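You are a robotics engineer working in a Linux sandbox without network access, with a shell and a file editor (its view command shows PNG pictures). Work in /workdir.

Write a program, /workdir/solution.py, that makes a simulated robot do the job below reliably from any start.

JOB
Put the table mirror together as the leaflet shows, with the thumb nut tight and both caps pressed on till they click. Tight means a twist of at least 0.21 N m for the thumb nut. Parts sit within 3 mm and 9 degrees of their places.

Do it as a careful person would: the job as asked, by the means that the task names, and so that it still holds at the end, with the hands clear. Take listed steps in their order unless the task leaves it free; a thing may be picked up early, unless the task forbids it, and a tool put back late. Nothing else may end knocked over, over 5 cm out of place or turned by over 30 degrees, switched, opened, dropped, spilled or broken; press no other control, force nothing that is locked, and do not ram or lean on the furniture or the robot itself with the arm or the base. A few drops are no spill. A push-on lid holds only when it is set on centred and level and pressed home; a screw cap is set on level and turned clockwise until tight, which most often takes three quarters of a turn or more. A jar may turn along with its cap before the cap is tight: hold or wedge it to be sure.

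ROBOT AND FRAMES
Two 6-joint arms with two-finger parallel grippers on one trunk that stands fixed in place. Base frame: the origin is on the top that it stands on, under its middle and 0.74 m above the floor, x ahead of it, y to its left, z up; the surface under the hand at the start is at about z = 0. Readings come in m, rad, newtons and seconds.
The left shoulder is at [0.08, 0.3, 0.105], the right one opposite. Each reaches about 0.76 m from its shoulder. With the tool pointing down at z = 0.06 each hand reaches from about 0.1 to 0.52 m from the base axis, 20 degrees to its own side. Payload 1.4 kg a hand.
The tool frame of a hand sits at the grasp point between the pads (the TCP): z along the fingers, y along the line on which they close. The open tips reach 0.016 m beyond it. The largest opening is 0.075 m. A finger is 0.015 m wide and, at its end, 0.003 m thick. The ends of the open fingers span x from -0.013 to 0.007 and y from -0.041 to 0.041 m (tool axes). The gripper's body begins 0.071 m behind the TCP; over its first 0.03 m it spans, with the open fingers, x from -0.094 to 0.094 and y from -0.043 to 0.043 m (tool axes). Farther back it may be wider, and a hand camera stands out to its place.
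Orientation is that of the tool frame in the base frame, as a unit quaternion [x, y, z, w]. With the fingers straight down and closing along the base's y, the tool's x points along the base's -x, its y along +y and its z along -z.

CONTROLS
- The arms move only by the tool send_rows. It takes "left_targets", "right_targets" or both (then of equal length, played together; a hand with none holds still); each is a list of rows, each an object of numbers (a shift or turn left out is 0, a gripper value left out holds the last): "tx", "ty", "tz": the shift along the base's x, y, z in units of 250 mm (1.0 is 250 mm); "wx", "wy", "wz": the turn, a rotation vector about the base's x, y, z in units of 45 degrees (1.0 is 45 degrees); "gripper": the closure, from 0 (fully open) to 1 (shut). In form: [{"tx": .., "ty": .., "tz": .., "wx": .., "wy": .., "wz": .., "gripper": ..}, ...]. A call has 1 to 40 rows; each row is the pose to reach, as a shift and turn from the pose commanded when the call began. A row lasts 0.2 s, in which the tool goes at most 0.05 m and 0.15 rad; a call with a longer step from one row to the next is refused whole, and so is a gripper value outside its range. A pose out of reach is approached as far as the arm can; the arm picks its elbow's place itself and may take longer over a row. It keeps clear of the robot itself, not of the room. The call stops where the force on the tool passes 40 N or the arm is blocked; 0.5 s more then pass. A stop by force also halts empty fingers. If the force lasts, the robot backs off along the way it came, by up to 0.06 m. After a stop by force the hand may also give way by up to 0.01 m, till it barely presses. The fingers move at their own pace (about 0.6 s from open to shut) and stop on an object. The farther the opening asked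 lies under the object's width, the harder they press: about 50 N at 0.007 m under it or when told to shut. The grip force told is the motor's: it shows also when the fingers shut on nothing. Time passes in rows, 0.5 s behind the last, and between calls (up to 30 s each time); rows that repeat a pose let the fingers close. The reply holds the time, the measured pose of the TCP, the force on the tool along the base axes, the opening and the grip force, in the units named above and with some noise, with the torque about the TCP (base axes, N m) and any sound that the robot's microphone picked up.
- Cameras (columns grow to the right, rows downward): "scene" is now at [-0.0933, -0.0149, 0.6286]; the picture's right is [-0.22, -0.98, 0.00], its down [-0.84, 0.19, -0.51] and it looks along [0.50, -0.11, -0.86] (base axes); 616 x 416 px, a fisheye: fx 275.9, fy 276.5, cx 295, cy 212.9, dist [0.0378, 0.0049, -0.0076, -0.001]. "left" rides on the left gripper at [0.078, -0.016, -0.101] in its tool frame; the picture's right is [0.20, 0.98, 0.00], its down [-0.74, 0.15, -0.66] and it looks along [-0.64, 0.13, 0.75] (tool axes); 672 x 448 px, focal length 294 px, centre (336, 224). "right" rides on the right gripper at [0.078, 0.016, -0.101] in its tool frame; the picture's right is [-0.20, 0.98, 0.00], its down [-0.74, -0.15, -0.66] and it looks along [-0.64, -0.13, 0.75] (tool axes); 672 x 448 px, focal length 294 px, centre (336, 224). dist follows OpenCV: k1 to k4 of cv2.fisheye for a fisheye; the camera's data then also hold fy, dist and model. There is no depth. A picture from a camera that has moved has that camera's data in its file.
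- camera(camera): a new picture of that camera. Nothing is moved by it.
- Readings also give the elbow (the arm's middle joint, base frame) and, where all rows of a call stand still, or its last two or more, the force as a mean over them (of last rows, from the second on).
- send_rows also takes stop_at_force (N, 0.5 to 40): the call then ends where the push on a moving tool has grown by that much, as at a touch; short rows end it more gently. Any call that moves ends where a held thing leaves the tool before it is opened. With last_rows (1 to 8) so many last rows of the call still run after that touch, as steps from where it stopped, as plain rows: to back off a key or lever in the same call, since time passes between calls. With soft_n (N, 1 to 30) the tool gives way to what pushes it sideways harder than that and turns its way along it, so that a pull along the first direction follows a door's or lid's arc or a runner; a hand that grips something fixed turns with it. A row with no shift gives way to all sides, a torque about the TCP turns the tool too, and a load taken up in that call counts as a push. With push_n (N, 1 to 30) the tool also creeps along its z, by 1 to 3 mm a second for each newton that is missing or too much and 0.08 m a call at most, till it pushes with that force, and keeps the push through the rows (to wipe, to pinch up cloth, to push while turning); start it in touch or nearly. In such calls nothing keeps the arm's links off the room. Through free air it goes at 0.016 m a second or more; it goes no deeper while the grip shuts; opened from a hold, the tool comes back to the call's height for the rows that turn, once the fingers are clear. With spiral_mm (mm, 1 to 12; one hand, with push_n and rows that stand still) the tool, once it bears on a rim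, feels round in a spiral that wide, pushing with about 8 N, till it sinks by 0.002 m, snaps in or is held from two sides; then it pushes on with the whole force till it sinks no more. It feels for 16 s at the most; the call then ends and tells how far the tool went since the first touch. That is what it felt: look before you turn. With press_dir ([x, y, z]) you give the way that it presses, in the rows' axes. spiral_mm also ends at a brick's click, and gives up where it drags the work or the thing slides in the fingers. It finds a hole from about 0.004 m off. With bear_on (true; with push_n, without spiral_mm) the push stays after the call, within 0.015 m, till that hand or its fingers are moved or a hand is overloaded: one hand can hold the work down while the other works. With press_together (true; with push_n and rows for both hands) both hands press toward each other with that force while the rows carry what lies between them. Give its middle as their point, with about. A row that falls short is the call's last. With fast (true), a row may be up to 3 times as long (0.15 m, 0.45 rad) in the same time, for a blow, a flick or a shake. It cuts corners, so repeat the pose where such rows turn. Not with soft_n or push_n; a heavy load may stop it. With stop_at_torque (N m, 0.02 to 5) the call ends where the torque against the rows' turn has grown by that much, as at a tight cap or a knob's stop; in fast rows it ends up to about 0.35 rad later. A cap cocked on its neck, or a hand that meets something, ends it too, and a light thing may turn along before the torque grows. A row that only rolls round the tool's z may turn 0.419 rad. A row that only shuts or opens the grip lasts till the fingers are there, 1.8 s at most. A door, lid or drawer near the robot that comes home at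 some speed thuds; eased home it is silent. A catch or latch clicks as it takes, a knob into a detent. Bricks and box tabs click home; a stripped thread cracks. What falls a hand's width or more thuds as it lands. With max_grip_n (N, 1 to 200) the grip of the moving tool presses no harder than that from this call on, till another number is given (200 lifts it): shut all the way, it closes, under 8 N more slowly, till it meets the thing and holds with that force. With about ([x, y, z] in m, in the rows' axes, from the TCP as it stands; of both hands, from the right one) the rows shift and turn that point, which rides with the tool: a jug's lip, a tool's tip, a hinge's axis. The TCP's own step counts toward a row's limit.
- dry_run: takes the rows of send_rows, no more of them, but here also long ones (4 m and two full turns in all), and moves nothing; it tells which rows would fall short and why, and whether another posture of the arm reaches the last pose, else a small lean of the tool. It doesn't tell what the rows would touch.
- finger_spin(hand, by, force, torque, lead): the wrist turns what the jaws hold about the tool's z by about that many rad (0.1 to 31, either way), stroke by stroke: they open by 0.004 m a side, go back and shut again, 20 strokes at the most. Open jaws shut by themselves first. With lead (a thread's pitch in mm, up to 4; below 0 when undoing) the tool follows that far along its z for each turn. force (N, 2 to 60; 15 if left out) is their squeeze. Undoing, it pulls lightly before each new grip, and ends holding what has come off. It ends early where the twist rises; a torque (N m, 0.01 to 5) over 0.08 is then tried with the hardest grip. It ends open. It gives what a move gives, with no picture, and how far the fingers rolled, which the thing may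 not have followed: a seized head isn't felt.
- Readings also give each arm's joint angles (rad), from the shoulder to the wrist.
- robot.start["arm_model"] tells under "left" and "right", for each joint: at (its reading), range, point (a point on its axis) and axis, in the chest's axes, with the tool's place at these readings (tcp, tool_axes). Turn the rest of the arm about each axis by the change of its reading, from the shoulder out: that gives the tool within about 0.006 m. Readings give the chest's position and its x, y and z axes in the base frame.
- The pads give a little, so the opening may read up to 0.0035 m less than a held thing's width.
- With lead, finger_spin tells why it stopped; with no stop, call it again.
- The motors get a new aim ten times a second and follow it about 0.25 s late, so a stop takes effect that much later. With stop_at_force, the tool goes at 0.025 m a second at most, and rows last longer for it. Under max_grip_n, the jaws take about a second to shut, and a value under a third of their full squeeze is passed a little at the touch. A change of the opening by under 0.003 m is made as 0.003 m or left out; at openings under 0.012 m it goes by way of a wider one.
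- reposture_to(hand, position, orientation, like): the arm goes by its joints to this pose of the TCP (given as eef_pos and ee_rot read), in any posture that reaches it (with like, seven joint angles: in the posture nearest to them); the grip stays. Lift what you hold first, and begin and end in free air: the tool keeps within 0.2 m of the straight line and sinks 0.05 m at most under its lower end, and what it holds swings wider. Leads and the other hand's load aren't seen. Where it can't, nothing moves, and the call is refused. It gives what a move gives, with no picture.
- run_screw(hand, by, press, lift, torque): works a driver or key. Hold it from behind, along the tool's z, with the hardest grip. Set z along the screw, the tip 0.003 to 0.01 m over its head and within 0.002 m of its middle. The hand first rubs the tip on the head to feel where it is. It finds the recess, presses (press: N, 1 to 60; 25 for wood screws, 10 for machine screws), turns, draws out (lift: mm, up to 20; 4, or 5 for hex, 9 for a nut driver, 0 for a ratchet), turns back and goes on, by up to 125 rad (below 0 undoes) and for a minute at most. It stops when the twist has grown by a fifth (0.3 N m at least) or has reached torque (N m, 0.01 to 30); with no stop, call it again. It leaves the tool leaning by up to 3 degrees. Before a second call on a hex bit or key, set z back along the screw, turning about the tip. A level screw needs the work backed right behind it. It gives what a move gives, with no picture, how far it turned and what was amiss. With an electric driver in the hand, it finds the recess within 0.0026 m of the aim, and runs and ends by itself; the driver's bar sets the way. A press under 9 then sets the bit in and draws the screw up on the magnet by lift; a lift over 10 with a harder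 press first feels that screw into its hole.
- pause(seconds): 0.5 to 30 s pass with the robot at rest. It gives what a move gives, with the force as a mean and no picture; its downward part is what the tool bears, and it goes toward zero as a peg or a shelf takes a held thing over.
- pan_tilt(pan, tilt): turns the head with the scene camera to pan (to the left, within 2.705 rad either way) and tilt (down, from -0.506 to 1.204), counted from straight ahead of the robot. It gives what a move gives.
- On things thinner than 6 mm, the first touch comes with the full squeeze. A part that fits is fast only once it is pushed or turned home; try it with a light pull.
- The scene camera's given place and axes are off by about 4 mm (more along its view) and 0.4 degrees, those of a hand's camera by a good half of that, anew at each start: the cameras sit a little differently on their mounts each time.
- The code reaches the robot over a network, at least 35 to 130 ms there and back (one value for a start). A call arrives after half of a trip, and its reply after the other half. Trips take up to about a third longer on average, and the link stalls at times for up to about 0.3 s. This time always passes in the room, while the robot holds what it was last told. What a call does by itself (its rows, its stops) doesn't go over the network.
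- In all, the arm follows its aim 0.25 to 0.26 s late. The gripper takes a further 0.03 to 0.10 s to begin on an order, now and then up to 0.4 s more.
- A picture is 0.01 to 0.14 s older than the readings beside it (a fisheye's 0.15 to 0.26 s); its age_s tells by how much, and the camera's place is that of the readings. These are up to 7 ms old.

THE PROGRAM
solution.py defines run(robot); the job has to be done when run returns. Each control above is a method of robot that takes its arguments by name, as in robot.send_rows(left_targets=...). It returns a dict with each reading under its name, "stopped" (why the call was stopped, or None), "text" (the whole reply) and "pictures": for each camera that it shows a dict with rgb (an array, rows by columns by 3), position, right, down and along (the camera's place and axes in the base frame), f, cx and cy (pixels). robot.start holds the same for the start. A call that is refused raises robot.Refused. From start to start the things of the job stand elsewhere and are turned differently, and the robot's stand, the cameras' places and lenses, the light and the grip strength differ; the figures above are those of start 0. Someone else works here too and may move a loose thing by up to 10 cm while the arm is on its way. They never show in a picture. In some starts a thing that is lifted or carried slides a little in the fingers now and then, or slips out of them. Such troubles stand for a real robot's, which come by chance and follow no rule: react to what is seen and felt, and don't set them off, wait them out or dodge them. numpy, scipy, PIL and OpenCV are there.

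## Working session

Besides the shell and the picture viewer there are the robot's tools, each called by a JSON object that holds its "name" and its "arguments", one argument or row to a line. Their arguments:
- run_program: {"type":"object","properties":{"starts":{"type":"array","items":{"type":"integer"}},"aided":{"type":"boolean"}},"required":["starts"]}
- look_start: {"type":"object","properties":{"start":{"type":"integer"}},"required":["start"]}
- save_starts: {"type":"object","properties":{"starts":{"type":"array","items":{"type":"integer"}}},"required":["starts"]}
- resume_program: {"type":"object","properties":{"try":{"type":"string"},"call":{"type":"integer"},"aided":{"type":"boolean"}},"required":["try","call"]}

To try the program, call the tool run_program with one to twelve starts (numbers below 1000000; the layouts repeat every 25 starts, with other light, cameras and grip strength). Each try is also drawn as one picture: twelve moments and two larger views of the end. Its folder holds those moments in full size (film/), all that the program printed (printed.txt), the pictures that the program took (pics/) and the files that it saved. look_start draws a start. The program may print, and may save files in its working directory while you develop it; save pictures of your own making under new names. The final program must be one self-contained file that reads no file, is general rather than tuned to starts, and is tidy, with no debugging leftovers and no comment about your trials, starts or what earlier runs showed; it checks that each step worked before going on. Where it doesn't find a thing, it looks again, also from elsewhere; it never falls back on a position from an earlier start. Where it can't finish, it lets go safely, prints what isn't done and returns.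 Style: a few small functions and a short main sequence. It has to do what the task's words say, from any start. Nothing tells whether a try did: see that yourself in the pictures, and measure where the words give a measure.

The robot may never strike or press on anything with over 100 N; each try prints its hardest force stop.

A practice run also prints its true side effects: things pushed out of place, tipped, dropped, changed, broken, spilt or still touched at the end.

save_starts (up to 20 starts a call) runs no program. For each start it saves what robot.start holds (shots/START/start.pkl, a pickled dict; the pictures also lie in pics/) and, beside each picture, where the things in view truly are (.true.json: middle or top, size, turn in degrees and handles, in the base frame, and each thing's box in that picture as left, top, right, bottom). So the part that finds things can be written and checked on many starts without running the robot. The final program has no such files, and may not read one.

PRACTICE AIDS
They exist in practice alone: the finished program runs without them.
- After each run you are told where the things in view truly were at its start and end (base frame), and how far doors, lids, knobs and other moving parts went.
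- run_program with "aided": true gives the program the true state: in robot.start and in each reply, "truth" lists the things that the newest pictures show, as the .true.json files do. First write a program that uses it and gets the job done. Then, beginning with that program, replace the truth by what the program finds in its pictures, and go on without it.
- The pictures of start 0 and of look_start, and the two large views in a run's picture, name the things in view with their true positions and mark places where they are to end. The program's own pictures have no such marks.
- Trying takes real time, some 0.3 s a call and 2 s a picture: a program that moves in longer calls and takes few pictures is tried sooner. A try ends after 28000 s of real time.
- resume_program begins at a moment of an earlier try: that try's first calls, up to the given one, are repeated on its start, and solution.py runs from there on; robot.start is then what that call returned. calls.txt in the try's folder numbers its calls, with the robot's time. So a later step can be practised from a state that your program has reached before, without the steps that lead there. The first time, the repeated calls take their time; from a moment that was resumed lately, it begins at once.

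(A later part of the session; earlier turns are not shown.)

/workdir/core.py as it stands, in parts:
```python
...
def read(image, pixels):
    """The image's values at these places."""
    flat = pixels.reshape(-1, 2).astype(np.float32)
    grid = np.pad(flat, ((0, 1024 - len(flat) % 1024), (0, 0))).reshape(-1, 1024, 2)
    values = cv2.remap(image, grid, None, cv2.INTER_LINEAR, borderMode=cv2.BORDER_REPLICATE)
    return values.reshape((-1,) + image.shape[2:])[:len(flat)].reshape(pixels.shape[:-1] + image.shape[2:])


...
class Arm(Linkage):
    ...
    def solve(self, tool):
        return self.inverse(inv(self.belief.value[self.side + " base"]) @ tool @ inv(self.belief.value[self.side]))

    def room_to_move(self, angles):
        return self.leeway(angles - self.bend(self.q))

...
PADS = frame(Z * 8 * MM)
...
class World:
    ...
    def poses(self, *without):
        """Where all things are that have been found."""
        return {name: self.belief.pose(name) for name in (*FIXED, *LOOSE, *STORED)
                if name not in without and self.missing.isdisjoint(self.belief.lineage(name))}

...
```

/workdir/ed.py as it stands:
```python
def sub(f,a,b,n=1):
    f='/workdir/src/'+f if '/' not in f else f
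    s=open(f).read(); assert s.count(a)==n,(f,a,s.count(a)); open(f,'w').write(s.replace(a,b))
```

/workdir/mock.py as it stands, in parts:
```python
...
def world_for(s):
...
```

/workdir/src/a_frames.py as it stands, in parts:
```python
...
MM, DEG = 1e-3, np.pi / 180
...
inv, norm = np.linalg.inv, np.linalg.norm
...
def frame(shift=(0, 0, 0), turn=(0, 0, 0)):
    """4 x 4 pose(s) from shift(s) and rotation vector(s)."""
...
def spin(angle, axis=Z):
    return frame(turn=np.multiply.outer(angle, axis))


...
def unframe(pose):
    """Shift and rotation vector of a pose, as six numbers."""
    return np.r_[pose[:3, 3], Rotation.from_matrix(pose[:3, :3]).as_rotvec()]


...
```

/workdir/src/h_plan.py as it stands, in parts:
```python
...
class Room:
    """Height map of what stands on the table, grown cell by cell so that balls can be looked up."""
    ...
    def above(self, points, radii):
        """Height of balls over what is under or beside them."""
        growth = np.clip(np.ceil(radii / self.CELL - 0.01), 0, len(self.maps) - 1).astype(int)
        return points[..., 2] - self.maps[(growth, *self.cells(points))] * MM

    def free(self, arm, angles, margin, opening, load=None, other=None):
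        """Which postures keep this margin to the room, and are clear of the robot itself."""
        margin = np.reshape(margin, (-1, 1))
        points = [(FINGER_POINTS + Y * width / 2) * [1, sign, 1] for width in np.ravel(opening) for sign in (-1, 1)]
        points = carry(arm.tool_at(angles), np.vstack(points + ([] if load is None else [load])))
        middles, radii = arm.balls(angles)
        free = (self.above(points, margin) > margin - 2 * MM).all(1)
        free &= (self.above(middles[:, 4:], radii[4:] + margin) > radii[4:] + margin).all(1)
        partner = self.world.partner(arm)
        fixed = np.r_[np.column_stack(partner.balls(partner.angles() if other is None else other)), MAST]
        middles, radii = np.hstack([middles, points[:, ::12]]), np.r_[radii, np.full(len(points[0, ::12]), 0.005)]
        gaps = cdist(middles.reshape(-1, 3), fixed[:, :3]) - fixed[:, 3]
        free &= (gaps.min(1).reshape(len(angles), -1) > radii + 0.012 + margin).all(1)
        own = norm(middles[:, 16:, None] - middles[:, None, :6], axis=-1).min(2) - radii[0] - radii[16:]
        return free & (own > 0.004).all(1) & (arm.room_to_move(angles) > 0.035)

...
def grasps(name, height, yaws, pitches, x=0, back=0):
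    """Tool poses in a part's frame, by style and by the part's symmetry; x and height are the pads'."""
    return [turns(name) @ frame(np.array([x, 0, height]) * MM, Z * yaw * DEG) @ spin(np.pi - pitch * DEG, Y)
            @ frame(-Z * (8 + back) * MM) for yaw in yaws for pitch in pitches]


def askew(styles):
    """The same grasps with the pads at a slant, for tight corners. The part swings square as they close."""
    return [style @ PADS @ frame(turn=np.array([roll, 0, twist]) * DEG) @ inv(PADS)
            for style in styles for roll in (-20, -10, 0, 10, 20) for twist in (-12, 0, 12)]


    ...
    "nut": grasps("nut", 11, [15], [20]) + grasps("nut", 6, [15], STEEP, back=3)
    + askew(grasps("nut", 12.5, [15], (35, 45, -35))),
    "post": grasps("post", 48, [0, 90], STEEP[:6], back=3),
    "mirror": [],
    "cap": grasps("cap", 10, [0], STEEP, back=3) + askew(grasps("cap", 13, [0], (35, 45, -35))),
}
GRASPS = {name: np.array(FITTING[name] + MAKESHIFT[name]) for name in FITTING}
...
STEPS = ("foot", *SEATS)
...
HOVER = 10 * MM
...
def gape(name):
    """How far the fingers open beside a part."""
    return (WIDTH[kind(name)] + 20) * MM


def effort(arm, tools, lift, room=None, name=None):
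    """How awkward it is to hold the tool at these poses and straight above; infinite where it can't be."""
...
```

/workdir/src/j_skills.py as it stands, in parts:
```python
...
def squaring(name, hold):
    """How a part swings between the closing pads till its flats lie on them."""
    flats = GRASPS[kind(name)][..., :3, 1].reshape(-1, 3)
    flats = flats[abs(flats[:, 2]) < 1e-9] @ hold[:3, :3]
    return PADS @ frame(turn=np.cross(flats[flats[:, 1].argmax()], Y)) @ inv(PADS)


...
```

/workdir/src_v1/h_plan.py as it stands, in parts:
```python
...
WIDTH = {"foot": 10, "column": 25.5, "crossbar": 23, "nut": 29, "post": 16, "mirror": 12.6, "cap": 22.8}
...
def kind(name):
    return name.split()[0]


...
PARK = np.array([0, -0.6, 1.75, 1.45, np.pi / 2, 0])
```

View /tmp/a.png

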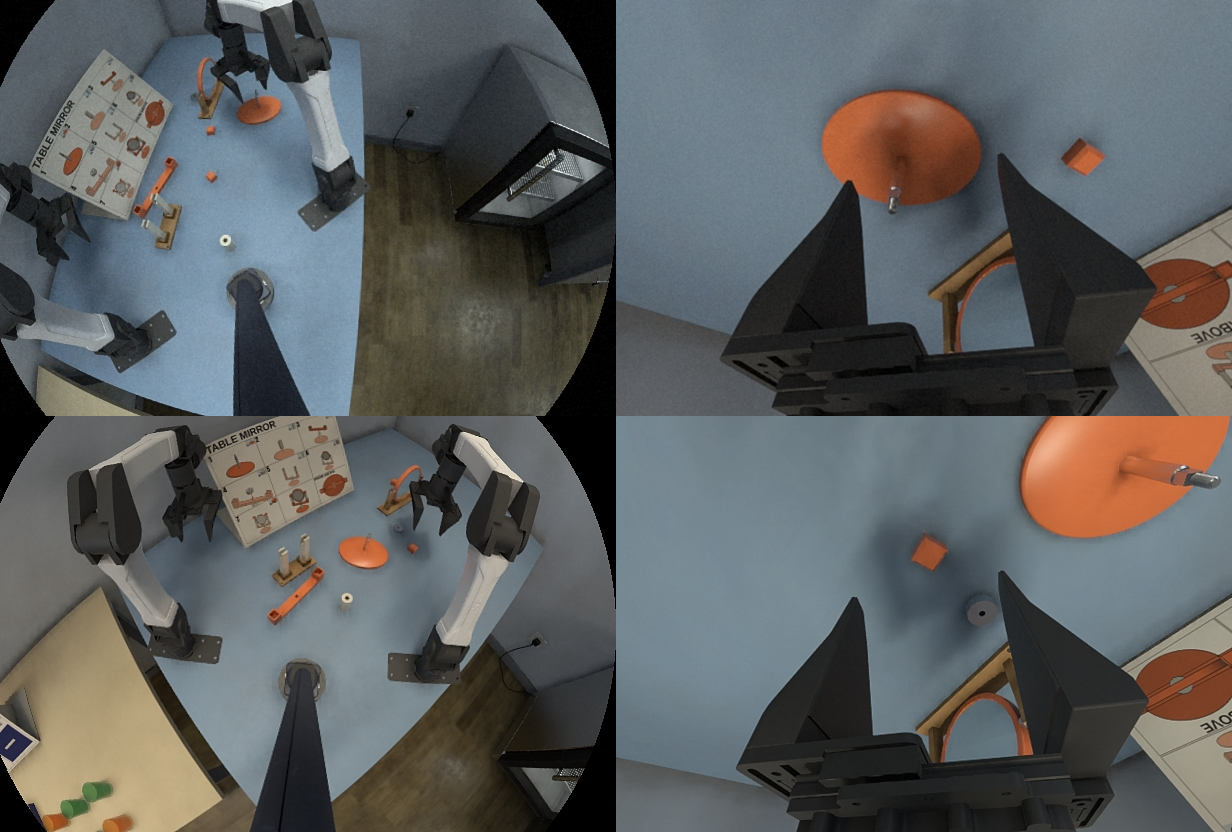

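```bash
cd /workdir && python - <<'E'
from ed import sub
sub('h_plan.py','''        free &= (self.above(middles[:, 4:], radii[4:] + margin) > radii[4:] + margin).all(1)
''','''        for wide, deep in ((0.6, 1), (0.85, 0.8), (1, 0.53)):
            free &= (self.above(middles[:, 4:], wide * (radii[4:] + margin)) > deep * (radii[4:] + margin)).all(1)
''')
sub('h_plan.py','''    return [style @ PADS @ frame(turn=np.array([roll, 0, twist]) * DEG) @ inv(PADS)
            for style in styles for roll in (-20, -10, 0, 10, 20) for twist in (-12, 0, 12)]''','''    return [spin(yaw * DEG) @ style @ PADS @ spin(roll * DEG, X) @ inv(PADS)
            for style in styles for roll in (-18, -9, 0, 9, 18) for yaw in (-10, 0, 10)]''')
sub('h_plan.py','askew(grasps("nut", 12.5, [15], (35, 45, -35)))','askew(grasps("nut", 12.5, [15], (30, 43, -30, -40)))')
sub('h_plan.py','askew(grasps("cap", 13, [0], (35, 45, -35)))','askew(grasps("cap", 13, [0], (32, 44, -35)))')
sub('j_skills.py','''    flats = GRASPS[kind(name)][..., :3, 1].reshape(-1, 3)
    flats = flats[abs(flats[:, 2]) < 1e-9] @ hold[:3, :3]
    return PADS @ frame(turn=np.cross(flats[flats[:, 1].argmax()], Y)) @ inv(PADS)
''','''    flats = GRASPS[kind(name)][0, :, :3, 1] @ hold[:3, :3]
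    turn = np.cross(flats[flats[:, 1].argmax()], Y) * (kind(name) in ("column", "nut", "cap"))
    return PADS @ frame(turn=turn) @ inv(PADS)
''')
E
cat > t_tight.py <<'E'
import sys; sys.argv=sys.argv[:1]
__name__='m'; exec(open('mock.py').read())
for s,name in ((12,'nut'),(14,'cap 2')):
    w=world_for(s); poses=w.poses(*STEPS[:STEPS.index(name)]); room=Room(w,{n:p for n,p in poses.items() if n!=name}); arm=w.arms['right']
    T=(poses[name]@GRASPS[kind(name)]).reshape(-1,4,4); c=effort(arm,T,HOVER); out=[]
    for k in np.flatnonzero(np.isfinite(c)):
        q=arm.solve(T[k][None]); q2=arm.solve(frame(Z*HOVER)@T[k][None]); m=max([-1]+[x for x in range(12) if room.free(arm,np.r_[q,q2],x*MM,(WIDTH[kind(name)]*MM,gape(name)),other=PARK).all()])
        h=inv(poses[name])@T[k]
        if m>=0: out.append((m,round(c[k],1),f'pitch {np.degrees(np.arcsin(-h[2,0])):.0f} roll {np.degrees(np.arcsin(h[2,1])):.0f} swing {norm(unframe(squaring(name,h))[3:])/DEG:.0f} lee {arm.room_to_move(q)[0]:.2f}'))
    print(s,sorted(out)[::-1][:8])
E
python build.py; timeout 300 python t_tight.py;  (OMP_NUM_THREADS=1 timeout 400 python mock.py "[12]") & (OMP_NUM_THREADS=1 timeout 400 python mock.py "[14]"); wait
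```

```text
12 [(2, np.float64(2.2), 'pitch -40 roll 0 swing 0 lee 0.19'), (0, np.float64(1.6), 'pitch 43 roll 0 swing 10 lee 0.33')]
14 []
14 20s 0 0 no place on the table suits all steps|no place on the table suits all steps|no place on the table suits all steps|no place on the table suits all steps|no place on the table suits all steps|no place on the table suits all steps
12 30s 9 197 [120.  80.]|foo0|col15|cro12|nut43|halfway|nut0|nut0|pos115|pos215|mir40|cap122|cap230
```

```bash
cd /workdir && ls && wc -l src/*.py
```

```text
ba0.pkl
ba0.py
build.py
cal0.pkl
cal0.py
cal1.py
core.py
dev.py
dump.py
ed.py
exp.py
exp1.py
exp2.py
exp3.py
exp4.py
exp5.py
exp6.py
kin.py
layouts.json
layouts.py
lib0.py
masks.pkl
mock.py
movs.py
old
ov.py
ovs.py
pics
runs
sheet.py
shots
solution.py
src
src_v1
src_v2
start0
t_det.py
t_far.py
t_far2.py
t_fit.py
t_kp.py
t_nut.py
t_palm.py
t_park.py
t_route.py
t_site.py
t_tight.py
t_tour.py
t_x.py
vis0.py
x_search.py
   89 src/a_frames.py
  214 src/b_shapes.py
   80 src/c_arm.py
   87 src/d_belief.py
  216 src/e_vision.py
   74 src/f_hand.py
  261 src/g_world.py
  268 src/h_plan.py
  212 src/i_search.py
  333 src/j_skills.py
   62 src/k_main.py
 1896 total
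```

```bash
cd /workdir && cat src/a_frames.py src/b_shapes.py src/c_arm.py
```

```text
"""Puts the table mirror together as its leaflet shows.

The parts are found by colour and then measured by fitting their edges to the pictures. One Kalman
filter holds the parts' poses together with the errors of the arms and cameras, so that a held part
can be steered onto its seat. Lengths are in metres, except where a shape or table says millimetres.
"""
import collections
import functools
import itertools
import re

import cv2
import numpy as np
from scipy.spatial import ConvexHull
from scipy.spatial.distance import cdist
from scipy.spatial.transform import Rotation

MM, DEG = 1e-3, np.pi / 180
X, Y, Z = np.eye(3)
SIDES = ("left", "right")
inv, norm = np.linalg.inv, np.linalg.norm


class Trouble(Exception):
    """A step did not work out."""


# ---------------------------------------------------------------- frames

def frame(shift=(0, 0, 0), turn=(0, 0, 0)):
    """4 x 4 pose(s) from shift(s) and rotation vector(s)."""
    shift, turn = np.broadcast_arrays(np.asarray(shift, float), np.asarray(turn, float))
    pose = np.zeros(shift.shape[:-1] + (4, 4))
    pose[..., :3, :3] = Rotation.from_rotvec(turn.reshape(-1, 3).copy()).as_matrix().reshape(shift.shape + (3,))
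    pose[..., :3, 3], pose[..., 3, 3] = shift, 1
    return pose


def spin(angle, axis=Z):
    return frame(turn=np.multiply.outer(angle, axis))


def from_axes(origin, axes):
    return frame(origin, Rotation.from_matrix(np.transpose(axes)).as_rotvec())


def camera_pose(picture):
    return from_axes(picture["position"], [picture["right"], picture["down"], picture["along"]])


def unframe(pose):
    """Shift and rotation vector of a pose, as six numbers."""
    return np.r_[pose[:3, 3], Rotation.from_matrix(pose[:3, :3]).as_rotvec()]


def carry(pose, points):
    """Points moved by a pose, or by each of a stack of poses."""
    return points @ np.swapaxes(pose[..., :3, :3], -1, -2) + pose[..., None, :3, 3]


def level(pose):
    """The room's axes at a pose's origin, as seen from that pose."""
    return inv(pose) @ frame(pose[:3, 3])


def line(start, end, pace):
    """Poses from just after the start to the end, at most this far apart."""
    step = unframe(inv(start) @ end)
    shares = np.linspace(0, 1, 2 + int(max(norm(step[:3]) / pace, norm(step[3:]) / 0.13)))[1:, None]
    return start @ frame(shares * step[:3], shares * step[3:])


def adjoint(pose):
    """Turns a small motion given in the pose's own frame into one in the outer frame."""
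    turn = pose[:3, :3]
    return np.block([[turn, np.cross(pose[:3, 3], turn.T).T], [np.zeros((3, 3)), turn]])


def covariance(sigma, along):
    """The covariance of a small motion whose standard deviations refer to the axes of a pose."""
    effect = adjoint(along) * sigma
    return effect @ effect.T


def spread(shift_mm, turn_deg):
    """Six standard deviations from one or three for the shift and one or three for the turn."""
    return np.r_[np.ones(3) * shift_mm * MM, np.ones(3) * turn_deg * DEG]


# ---------------------------------------------------------------- shapes (millimetres)

def square(a, b, z, x=0, y=0):
    return np.array([[x + a, y + b, z], [x - a, y + b, z], [x - a, y - b, z], [x + a, y - b, z]], float)


def ring(a, z, corners=12, b=None):
    angle = np.arange(corners) * 2 * np.pi / corners
    return np.c_[a * np.cos(angle), (b or a) * np.sin(angle), np.full(corners, z)]


def skin(corners, spacing):
    """Points about this far apart all over the convex hull of the corners."""
    points = []
    for a, b, c in corners[ConvexHull(corners).simplices]:
        steps = np.linspace(0, 1, int(max(norm(b - a), norm(c - a), norm(c - b)) / spacing) + 2)
        s, t = np.meshgrid(steps, steps)
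        points.append((a + s[..., None] * (b - a) + t[..., None] * (c - a))[s + t < 1.001])
    points = np.vstack([corners] + points)
    return points[np.unique(np.round(points / spacing), axis=0, return_index=True)[1]]


class Shape:
    """Edges to look for in pictures, and convex solids that hide things and stand in the way."""

    def __init__(self, colour=None, symmetry=2):
        self.colour, self.symmetry = colour, symmetry
        self.edges, self.faces = np.zeros((0, 2, 3)), np.zeros((0, 2, 3))
        self.painted = np.zeros(0, bool)
        self.solids, self.points, self.paint = [], np.zeros((0, 3)), np.zeros((0, 3))

    def hull(self):
        corners = self.paint[ConvexHull(self.paint.round(4), qhull_options="QJ").vertices]
        return corners[::len(corners) // 60 + 1]

    @property
    def radius(self):
        return norm(self.paint[:, :2], axis=1).max()

    @property
    def grain(self):
        """How finely the thing's place is searched."""
        return max(4 * MM, self.radius / 12)

    def lines(self, starts, ends, faces=0, painted=True):
        """Edges; one with the normals of two faces shows only where it is the outline."""
        edges = np.stack([starts, ends], 1) * MM
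        self.edges = np.r_[self.edges, edges]
        self.faces = np.r_[self.faces, np.zeros_like(edges) + faces]
        self.painted = np.r_[self.painted, [painted] * len(edges)]
        return self

    def loop(self, corners, faces=0, painted=True):
        return self.lines(corners, np.roll(corners, -1, 0), faces, painted)

    def solid(self, corners, painted=True):
        corners = np.reshape(corners, (-1, 3)) * MM
        planes = np.unique(ConvexHull(corners).equations.round(6), axis=0)
        self.solids.append((planes, corners))
        points = skin(corners, 3 * MM)
        self.points = np.r_[self.points, points]
        self.paint = np.r_[self.paint, points] if painted else self.paint
        return self

    def loft(self, loops, rounded=False, rims=None, solid=True, painted=True):
        """A body through a stack of loops; of a rounded one, only the listed rims are sharp."""
        loops = np.array(loops, float)
        sides = np.cross(np.roll(loops[:-1], -1, 1) - loops[:-1], loops[1:] - loops[:-1])
        lid = np.cross(loops[0], np.roll(loops[0], -1, 0)).sum(0) + 0 * sides[:1]
        normals = np.r_[-lid, sides, lid]
        for k, loop in enumerate(loops):
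            self.loop(loop, 0 if rims is None or k in rims else np.stack(normals[k:k + 2], 1), painted)
            if k:
                self.lines(loops[k - 1], loop, np.stack([np.roll(normals[k], 1, 0), normals[k]], 1) * rounded, painted)
        return self.solid(loops, painted) if solid else self

    def box(self, a, b, bottom, top, x=0, y=0, painted=True):
        return self.loft([square(a, b, bottom, x, y), square(a, b, top, x, y)], painted=painted)


def foot_shape():
    profile = (0.985, 0), (1, 7.2), (0.985, 9.2), (0.6, 13.8), (0.1, 15.7)
    shape = Shape("orange").loft([ring(71.3 * k, z, 48, 55 * k) for k, z in profile], True, [0])
    shape.loft([ring(5, 15.7, 16), ring(5, 64.5, 16)], True, painted=False)
    shape.box(3.6, 3.6, 64.5, 74.5, painted=False)
    return shape.loft([ring(2.9, 74.5), ring(2.9, 86), ring(1.9, 87)], True, [], painted=False)


def crossbar_shape():
    shape = Shape("orange").box(68.5, 11.5, 0, 9.5).loop(square(3.8, 3.8, 9.5))
    for x in (-80, 80):
        shape.box(11.5, 11.5, 0, 31.5, x).loop(square(8.6, 8.6, 31.5, x))
    return shape


def fork(shape, x, length, width, bottom, floor, top):
    """Adds an upright with a bevelled slot along x."""
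    prong = np.array([(width, bottom), (width, top), (4.8, top), (3.3, top - 1.5), (3.3, floor)])
    ends = x - length, x + length
    shape.loft([np.c_[np.full(10, end), np.r_[prong, prong[::-1] * [-1, 1]]] for end in ends], solid=False)
    for sign in (-1, 1):
        shape.solid([np.c_[np.full(5, end), prong * [sign, 1]] for end in ends])
    return shape.solid([square(length, width, z, x) for z in (bottom, floor)])


def mirror_shape():
    def circle(radius, y):
        return ring(radius, y, 48)[:, [0, 2, 1]]
    shape = Shape("orange")
    shape.loft([circle(66.3, -6.3), circle(67.3, -5.3), circle(67.3, 5.3), circle(66.3, 6.3)], True, [])
    shape.paint = shape.paint[norm(shape.paint[:, ::2], axis=1) > 61 * MM]
    tab = np.array([(3, 4), (2, 5), (-2, 5), (-3, 4), (-3, -4), (-2, -5), (2, -5), (3, -4)])
    for sign in (-1, 1):
        shape.loop(circle(60, 6.3 * sign)).loft([np.c_[np.full(8, x * sign), tab] for x in (71, 87)], painted=False)
        shape.solid([ring(6, x * sign)[:, ::-1] for x in (66, 70)], painted=False)
    return shape


def holder_shape():
    shape = Shape("wood").box(60, 22, 0, 7)
    for x in (-33, 33):
        shape.box(13.5, 13.5, 7, 25.5, x)
    return shape


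def rack_shape():
    shape = Shape("wood").box(100, 22, 0, 7)
    for x in (-80, 80):
        fork(shape, x, 6, 8.7, 7, 75, 86)
    return shape


def leaflet_shape():
    front = np.array([[210.4, -96.3, 4.9], [210.4, 54.3, 265.2], [-210.4, 54.3, 265.2], [-210.4, -96.3, 4.9]])
    shape = Shape("paper", 1).loop(front).solid(np.r_[front, square(210.4, 96, 0)])
    shape.paint = shape.paint[shape.paint @ [0, -0.866, 0.5] > 83 * MM]
    return shape


SHAPES = {
    "foot": foot_shape(),
    "column": Shape("cream", 12).loft([ring(13.2, 0), ring(13.2, 50)], True).loop(ring(5.5, 50)),
    "crossbar": crossbar_shape(),
    "nut": Shape("grey", 12).loft([ring(15, 3), ring(15, 15)], True).loop(ring(3, 15))
    .loft([ring(8, 0), ring(8, 3)], True, painted=False),
    "post": fork(Shape("cream"), 0, 8, 8, 0, 80, 102),
    "mirror": mirror_shape(),
    "cap": Shape("orange", 4).loft([square(11.4, 11.4, 0), square(11.4, 11.4, 13.5), square(8.35, 8.35, 18)])
    .loop(square(8.5, 8.5, 0)),
    "holder": holder_shape(),
    "rack": rack_shape(),
    "leaflet": leaflet_shape(),
}

# Sections of a finger from its tip to its root: z, x of its two edges, thickness.
FINGER = np.array([(14.7, -3, 6.7, 2.2), (8, -11.4, 7, 3.3), (-10, -24.4, 7, 6.5), (-22, -33, 7, 10.9),
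                   (-50, -64, 7, 22.6), (-71, -94, 10, 27), (-88, -94, 10, 27)])
FINGER_LOOPS = np.array([[(a, 0, z), (b, 0, z), (b, t, z), (a, t, z)] for z, a, b, t in FINGER])
OPEN = 74.9 * MM


def finger_shape():
    """One finger with its pad in the plane y = 0."""
    shape = Shape()
    for k in range(len(FINGER) - 1):
        shape.solid(FINGER_LOOPS[k:k + 2])
    return shape


def open_hand_shape():
    """The outline of the open fingers, which tells where the hand's camera truly sits."""
    shape = Shape()
    for line in ([(7, 22.6, -50), (7, 10.9, -22), (7, 6.5, -10), (7, 3.1, 9)],
                 [(6.7, 2.2, 14), (6.7, 0.2, 14)], [(4, 0, 14.7), (-3, 0, 14.7)],
                 [(-11.4, 0, 8), (-24.4, 0, -10), (-38.5, 0, -30)]):
        for sign in (-1, 1):
            corners = (np.array(line) + Y * OPEN / MM / 2) * [1, sign, 1]
            shape.lines(corners[:-1], corners[1:])
    return shape


SHAPES.update(finger=finger_shape(), hand=open_hand_shape(),
              palm=Shape().box(52, 43, -101, -69, -42),
              stand=Shape().box(37, 105, 0, 12, 57, 297).box(37, 105, 0, 12, 57, -297)
              .solid([ring(58, 0), ring(58, 35), ring(45, 70)]))


def kind(name):
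    return name.split()[0]


def shape_of(name):
    return SHAPES[kind(name)]


def turns(name):
    """The turns about its upright axis that leave a thing looking the same."""
    return spin(np.arange(shape_of(name).symmetry) * 2 * np.pi / shape_of(name).symmetry)


def resting(name, tip=0, yaw=0):
    """Pose of a thing that touches the table round the origin, tipped by so many degrees toward a direction."""
    turn = spin(tip * DEG, spin(yaw * DEG)[:3, 1])
    points = carry(turn, shape_of(name).points)
    return frame(-np.r_[(points.min(0) + points.max(0))[:2] / 2, points[:, 2].min()]) @ turn


def turned_like(pose, model, name):
    """The pose, turned as nearly like the model as the thing's symmetry allows."""
    poses = pose @ turns(name)
    return poses[np.argmax(poses[:, :3, 0] @ model[:3, 0])]


# ---------------------------------------------------------------- arm

class Linkage:
    """Forward and inverse kinematics of one arm, for single postures or stacks of them."""

    SQUARE = np.array([0, 0, 1, 1, 1, 0]) * np.pi / 2  # upper arm upright, tool straight down

    def __init__(self, start, side):
        model = start["arm_model"][side]
        self.used = [j for j, axis in enumerate(model["axis"]) if any(axis)]
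        self.zero, self.limits, pivots, axes = (
            np.array(model[key], float)[self.used] for key in ("at", "range", "point", "axis"))
        self.pivots, self.axes = pivots + start["chest position"], axes / norm(axes, axis=1)[:, None]
        self.start_tool = from_axes(np.add(model["tcp"], start["chest position"]), model["tool_axes"])
        links = self.links(self.SQUARE)
        self.pivots = carry(links, self.pivots[:, None])[:, 0]
        self.pivots[:, 1] = self.pivots[0, 1]
        self.pivots[4:] = self.pivots[5, 0], self.pivots[0, 1], self.pivots[4, 2]
        self.axes = np.round(links[:, :3, :3] @ self.axes[..., None])[..., 0]
        self.tool = frame((links[5] @ self.start_tool)[:3, 3], np.pi * Y)
        self.zero, self.drag = self.SQUARE, np.ones(6)
        self.limits[2, 0] = 0.35  # a little short of the stretched elbow

    def links(self, q):
        """How each link has moved from where it is in the square posture."""
        links = frame(turn=self.axes * (q - self.zero)[..., None])
        links[..., :3, 3] = self.pivots - (links[..., :3, :3] @ self.pivots[..., None])[..., 0]
        for j in range(1, 6):
            links[..., j, :, :] = links[..., j - 1, :, :] @ links[..., j, :, :]
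        return links

    def forward(self, q):
        return self.links(q)[..., 5, :, :] @ self.tool

    def inverse(self, tool):
        """Joint angles for tool pose(s); beyond reach they lie outside the joints' ranges."""
        moved = tool @ inv(self.tool)
        wrist = carry(moved, self.pivots[5:])[..., 0, :] - self.pivots[0]
        heading = np.arctan2(wrist[..., 1], wrist[..., 0])
        m = spin(-heading) @ moved
        pitch = np.arctan2(m[..., 0, 2], m[..., 2, 2])
        in_plane = (self.pivots - self.pivots[0]) @ [1j, 0, 1]
        upper, fore, drop = np.diff(in_plane[1:5])
        span = wrist[..., 2] + 1j * norm(wrist[..., :2], axis=-1) - drop * np.exp(1j * pitch) - in_plane[1]
        cosine = (abs(span) ** 2 - abs(upper) ** 2 - abs(fore) ** 2) / (2 * abs(upper * fore))
        elbow = np.arccos(np.clip(cosine, -1, 1)) - np.angle(fore / upper)
        shoulder = np.angle(span / (upper + fore * np.exp(1j * elbow)))
        angles = np.stack([heading, shoulder, elbow, pitch - shoulder - elbow,
                           np.arcsin(np.clip(-m[..., 1, 2], -1, 1)), np.arctan2(m[..., 1, 0], m[..., 1, 1])], -1)
        return self.zero + angles * self.axes.sum(1)

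    def leeway(self, q):
        return np.minimum(q - self.limits[:, 0], self.limits[:, 1] - q).min(-1)

    def jacobian(self, q):
        """Motion of the tool, in its own frame, for a turn of each joint."""
        links = inv(self.forward(q)) @ self.links(q)
        axes = (links[:, :3, :3] @ self.axes[..., None])[..., 0]
        return np.c_[np.cross(carry(links, self.pivots[:, None])[:, 0], axes), axes].T

    def gravity(self, q):
        """Torque of the arm's own weight about each joint."""
        links, p = self.links(q), self.pivots
        centres = np.array([p[0], (p[1] + p[2]) / 2, (p[2] + p[3]) / 2, p[3], p[4], p[5] - [0.009, 0, 0.076]])
        weights = 9.81 * np.array([0, 1.5, 1, 0.45, 0.4, 0.7])[:, None]
        centres, pivots = (carry(links, x[:, None])[..., 0, :] for x in (centres, p))
        arms = np.flip(np.cumsum(np.flip(weights * centres, -2), -2), -2) - np.cumsum(weights[::-1], 0)[::-1] * pivots
        return ((links[..., :3, :3] @ self.axes[..., None])[..., 0] * np.cross(arms, -Z)).sum(-1)

    def give(self, q, force):
        """How far beyond a posture the joints must aim for the pads to push down with this force."""
        push = self.forward(q)[2, :3] * -force
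        return self.jacobian(q).T @ np.r_[push, np.cross(Z * 8 * MM, push)] / [80, 80, 80, 10, 10, 10]

    def friction(self, q):
        """How far each joint trails its aim."""
        load = np.array([0, 2, 1.5, 8, 0, 0]) * abs(self.gravity(q))
        return self.drag * (np.array([5, 5, 6, 9, 10, 10]) + load) * 1e-3
```

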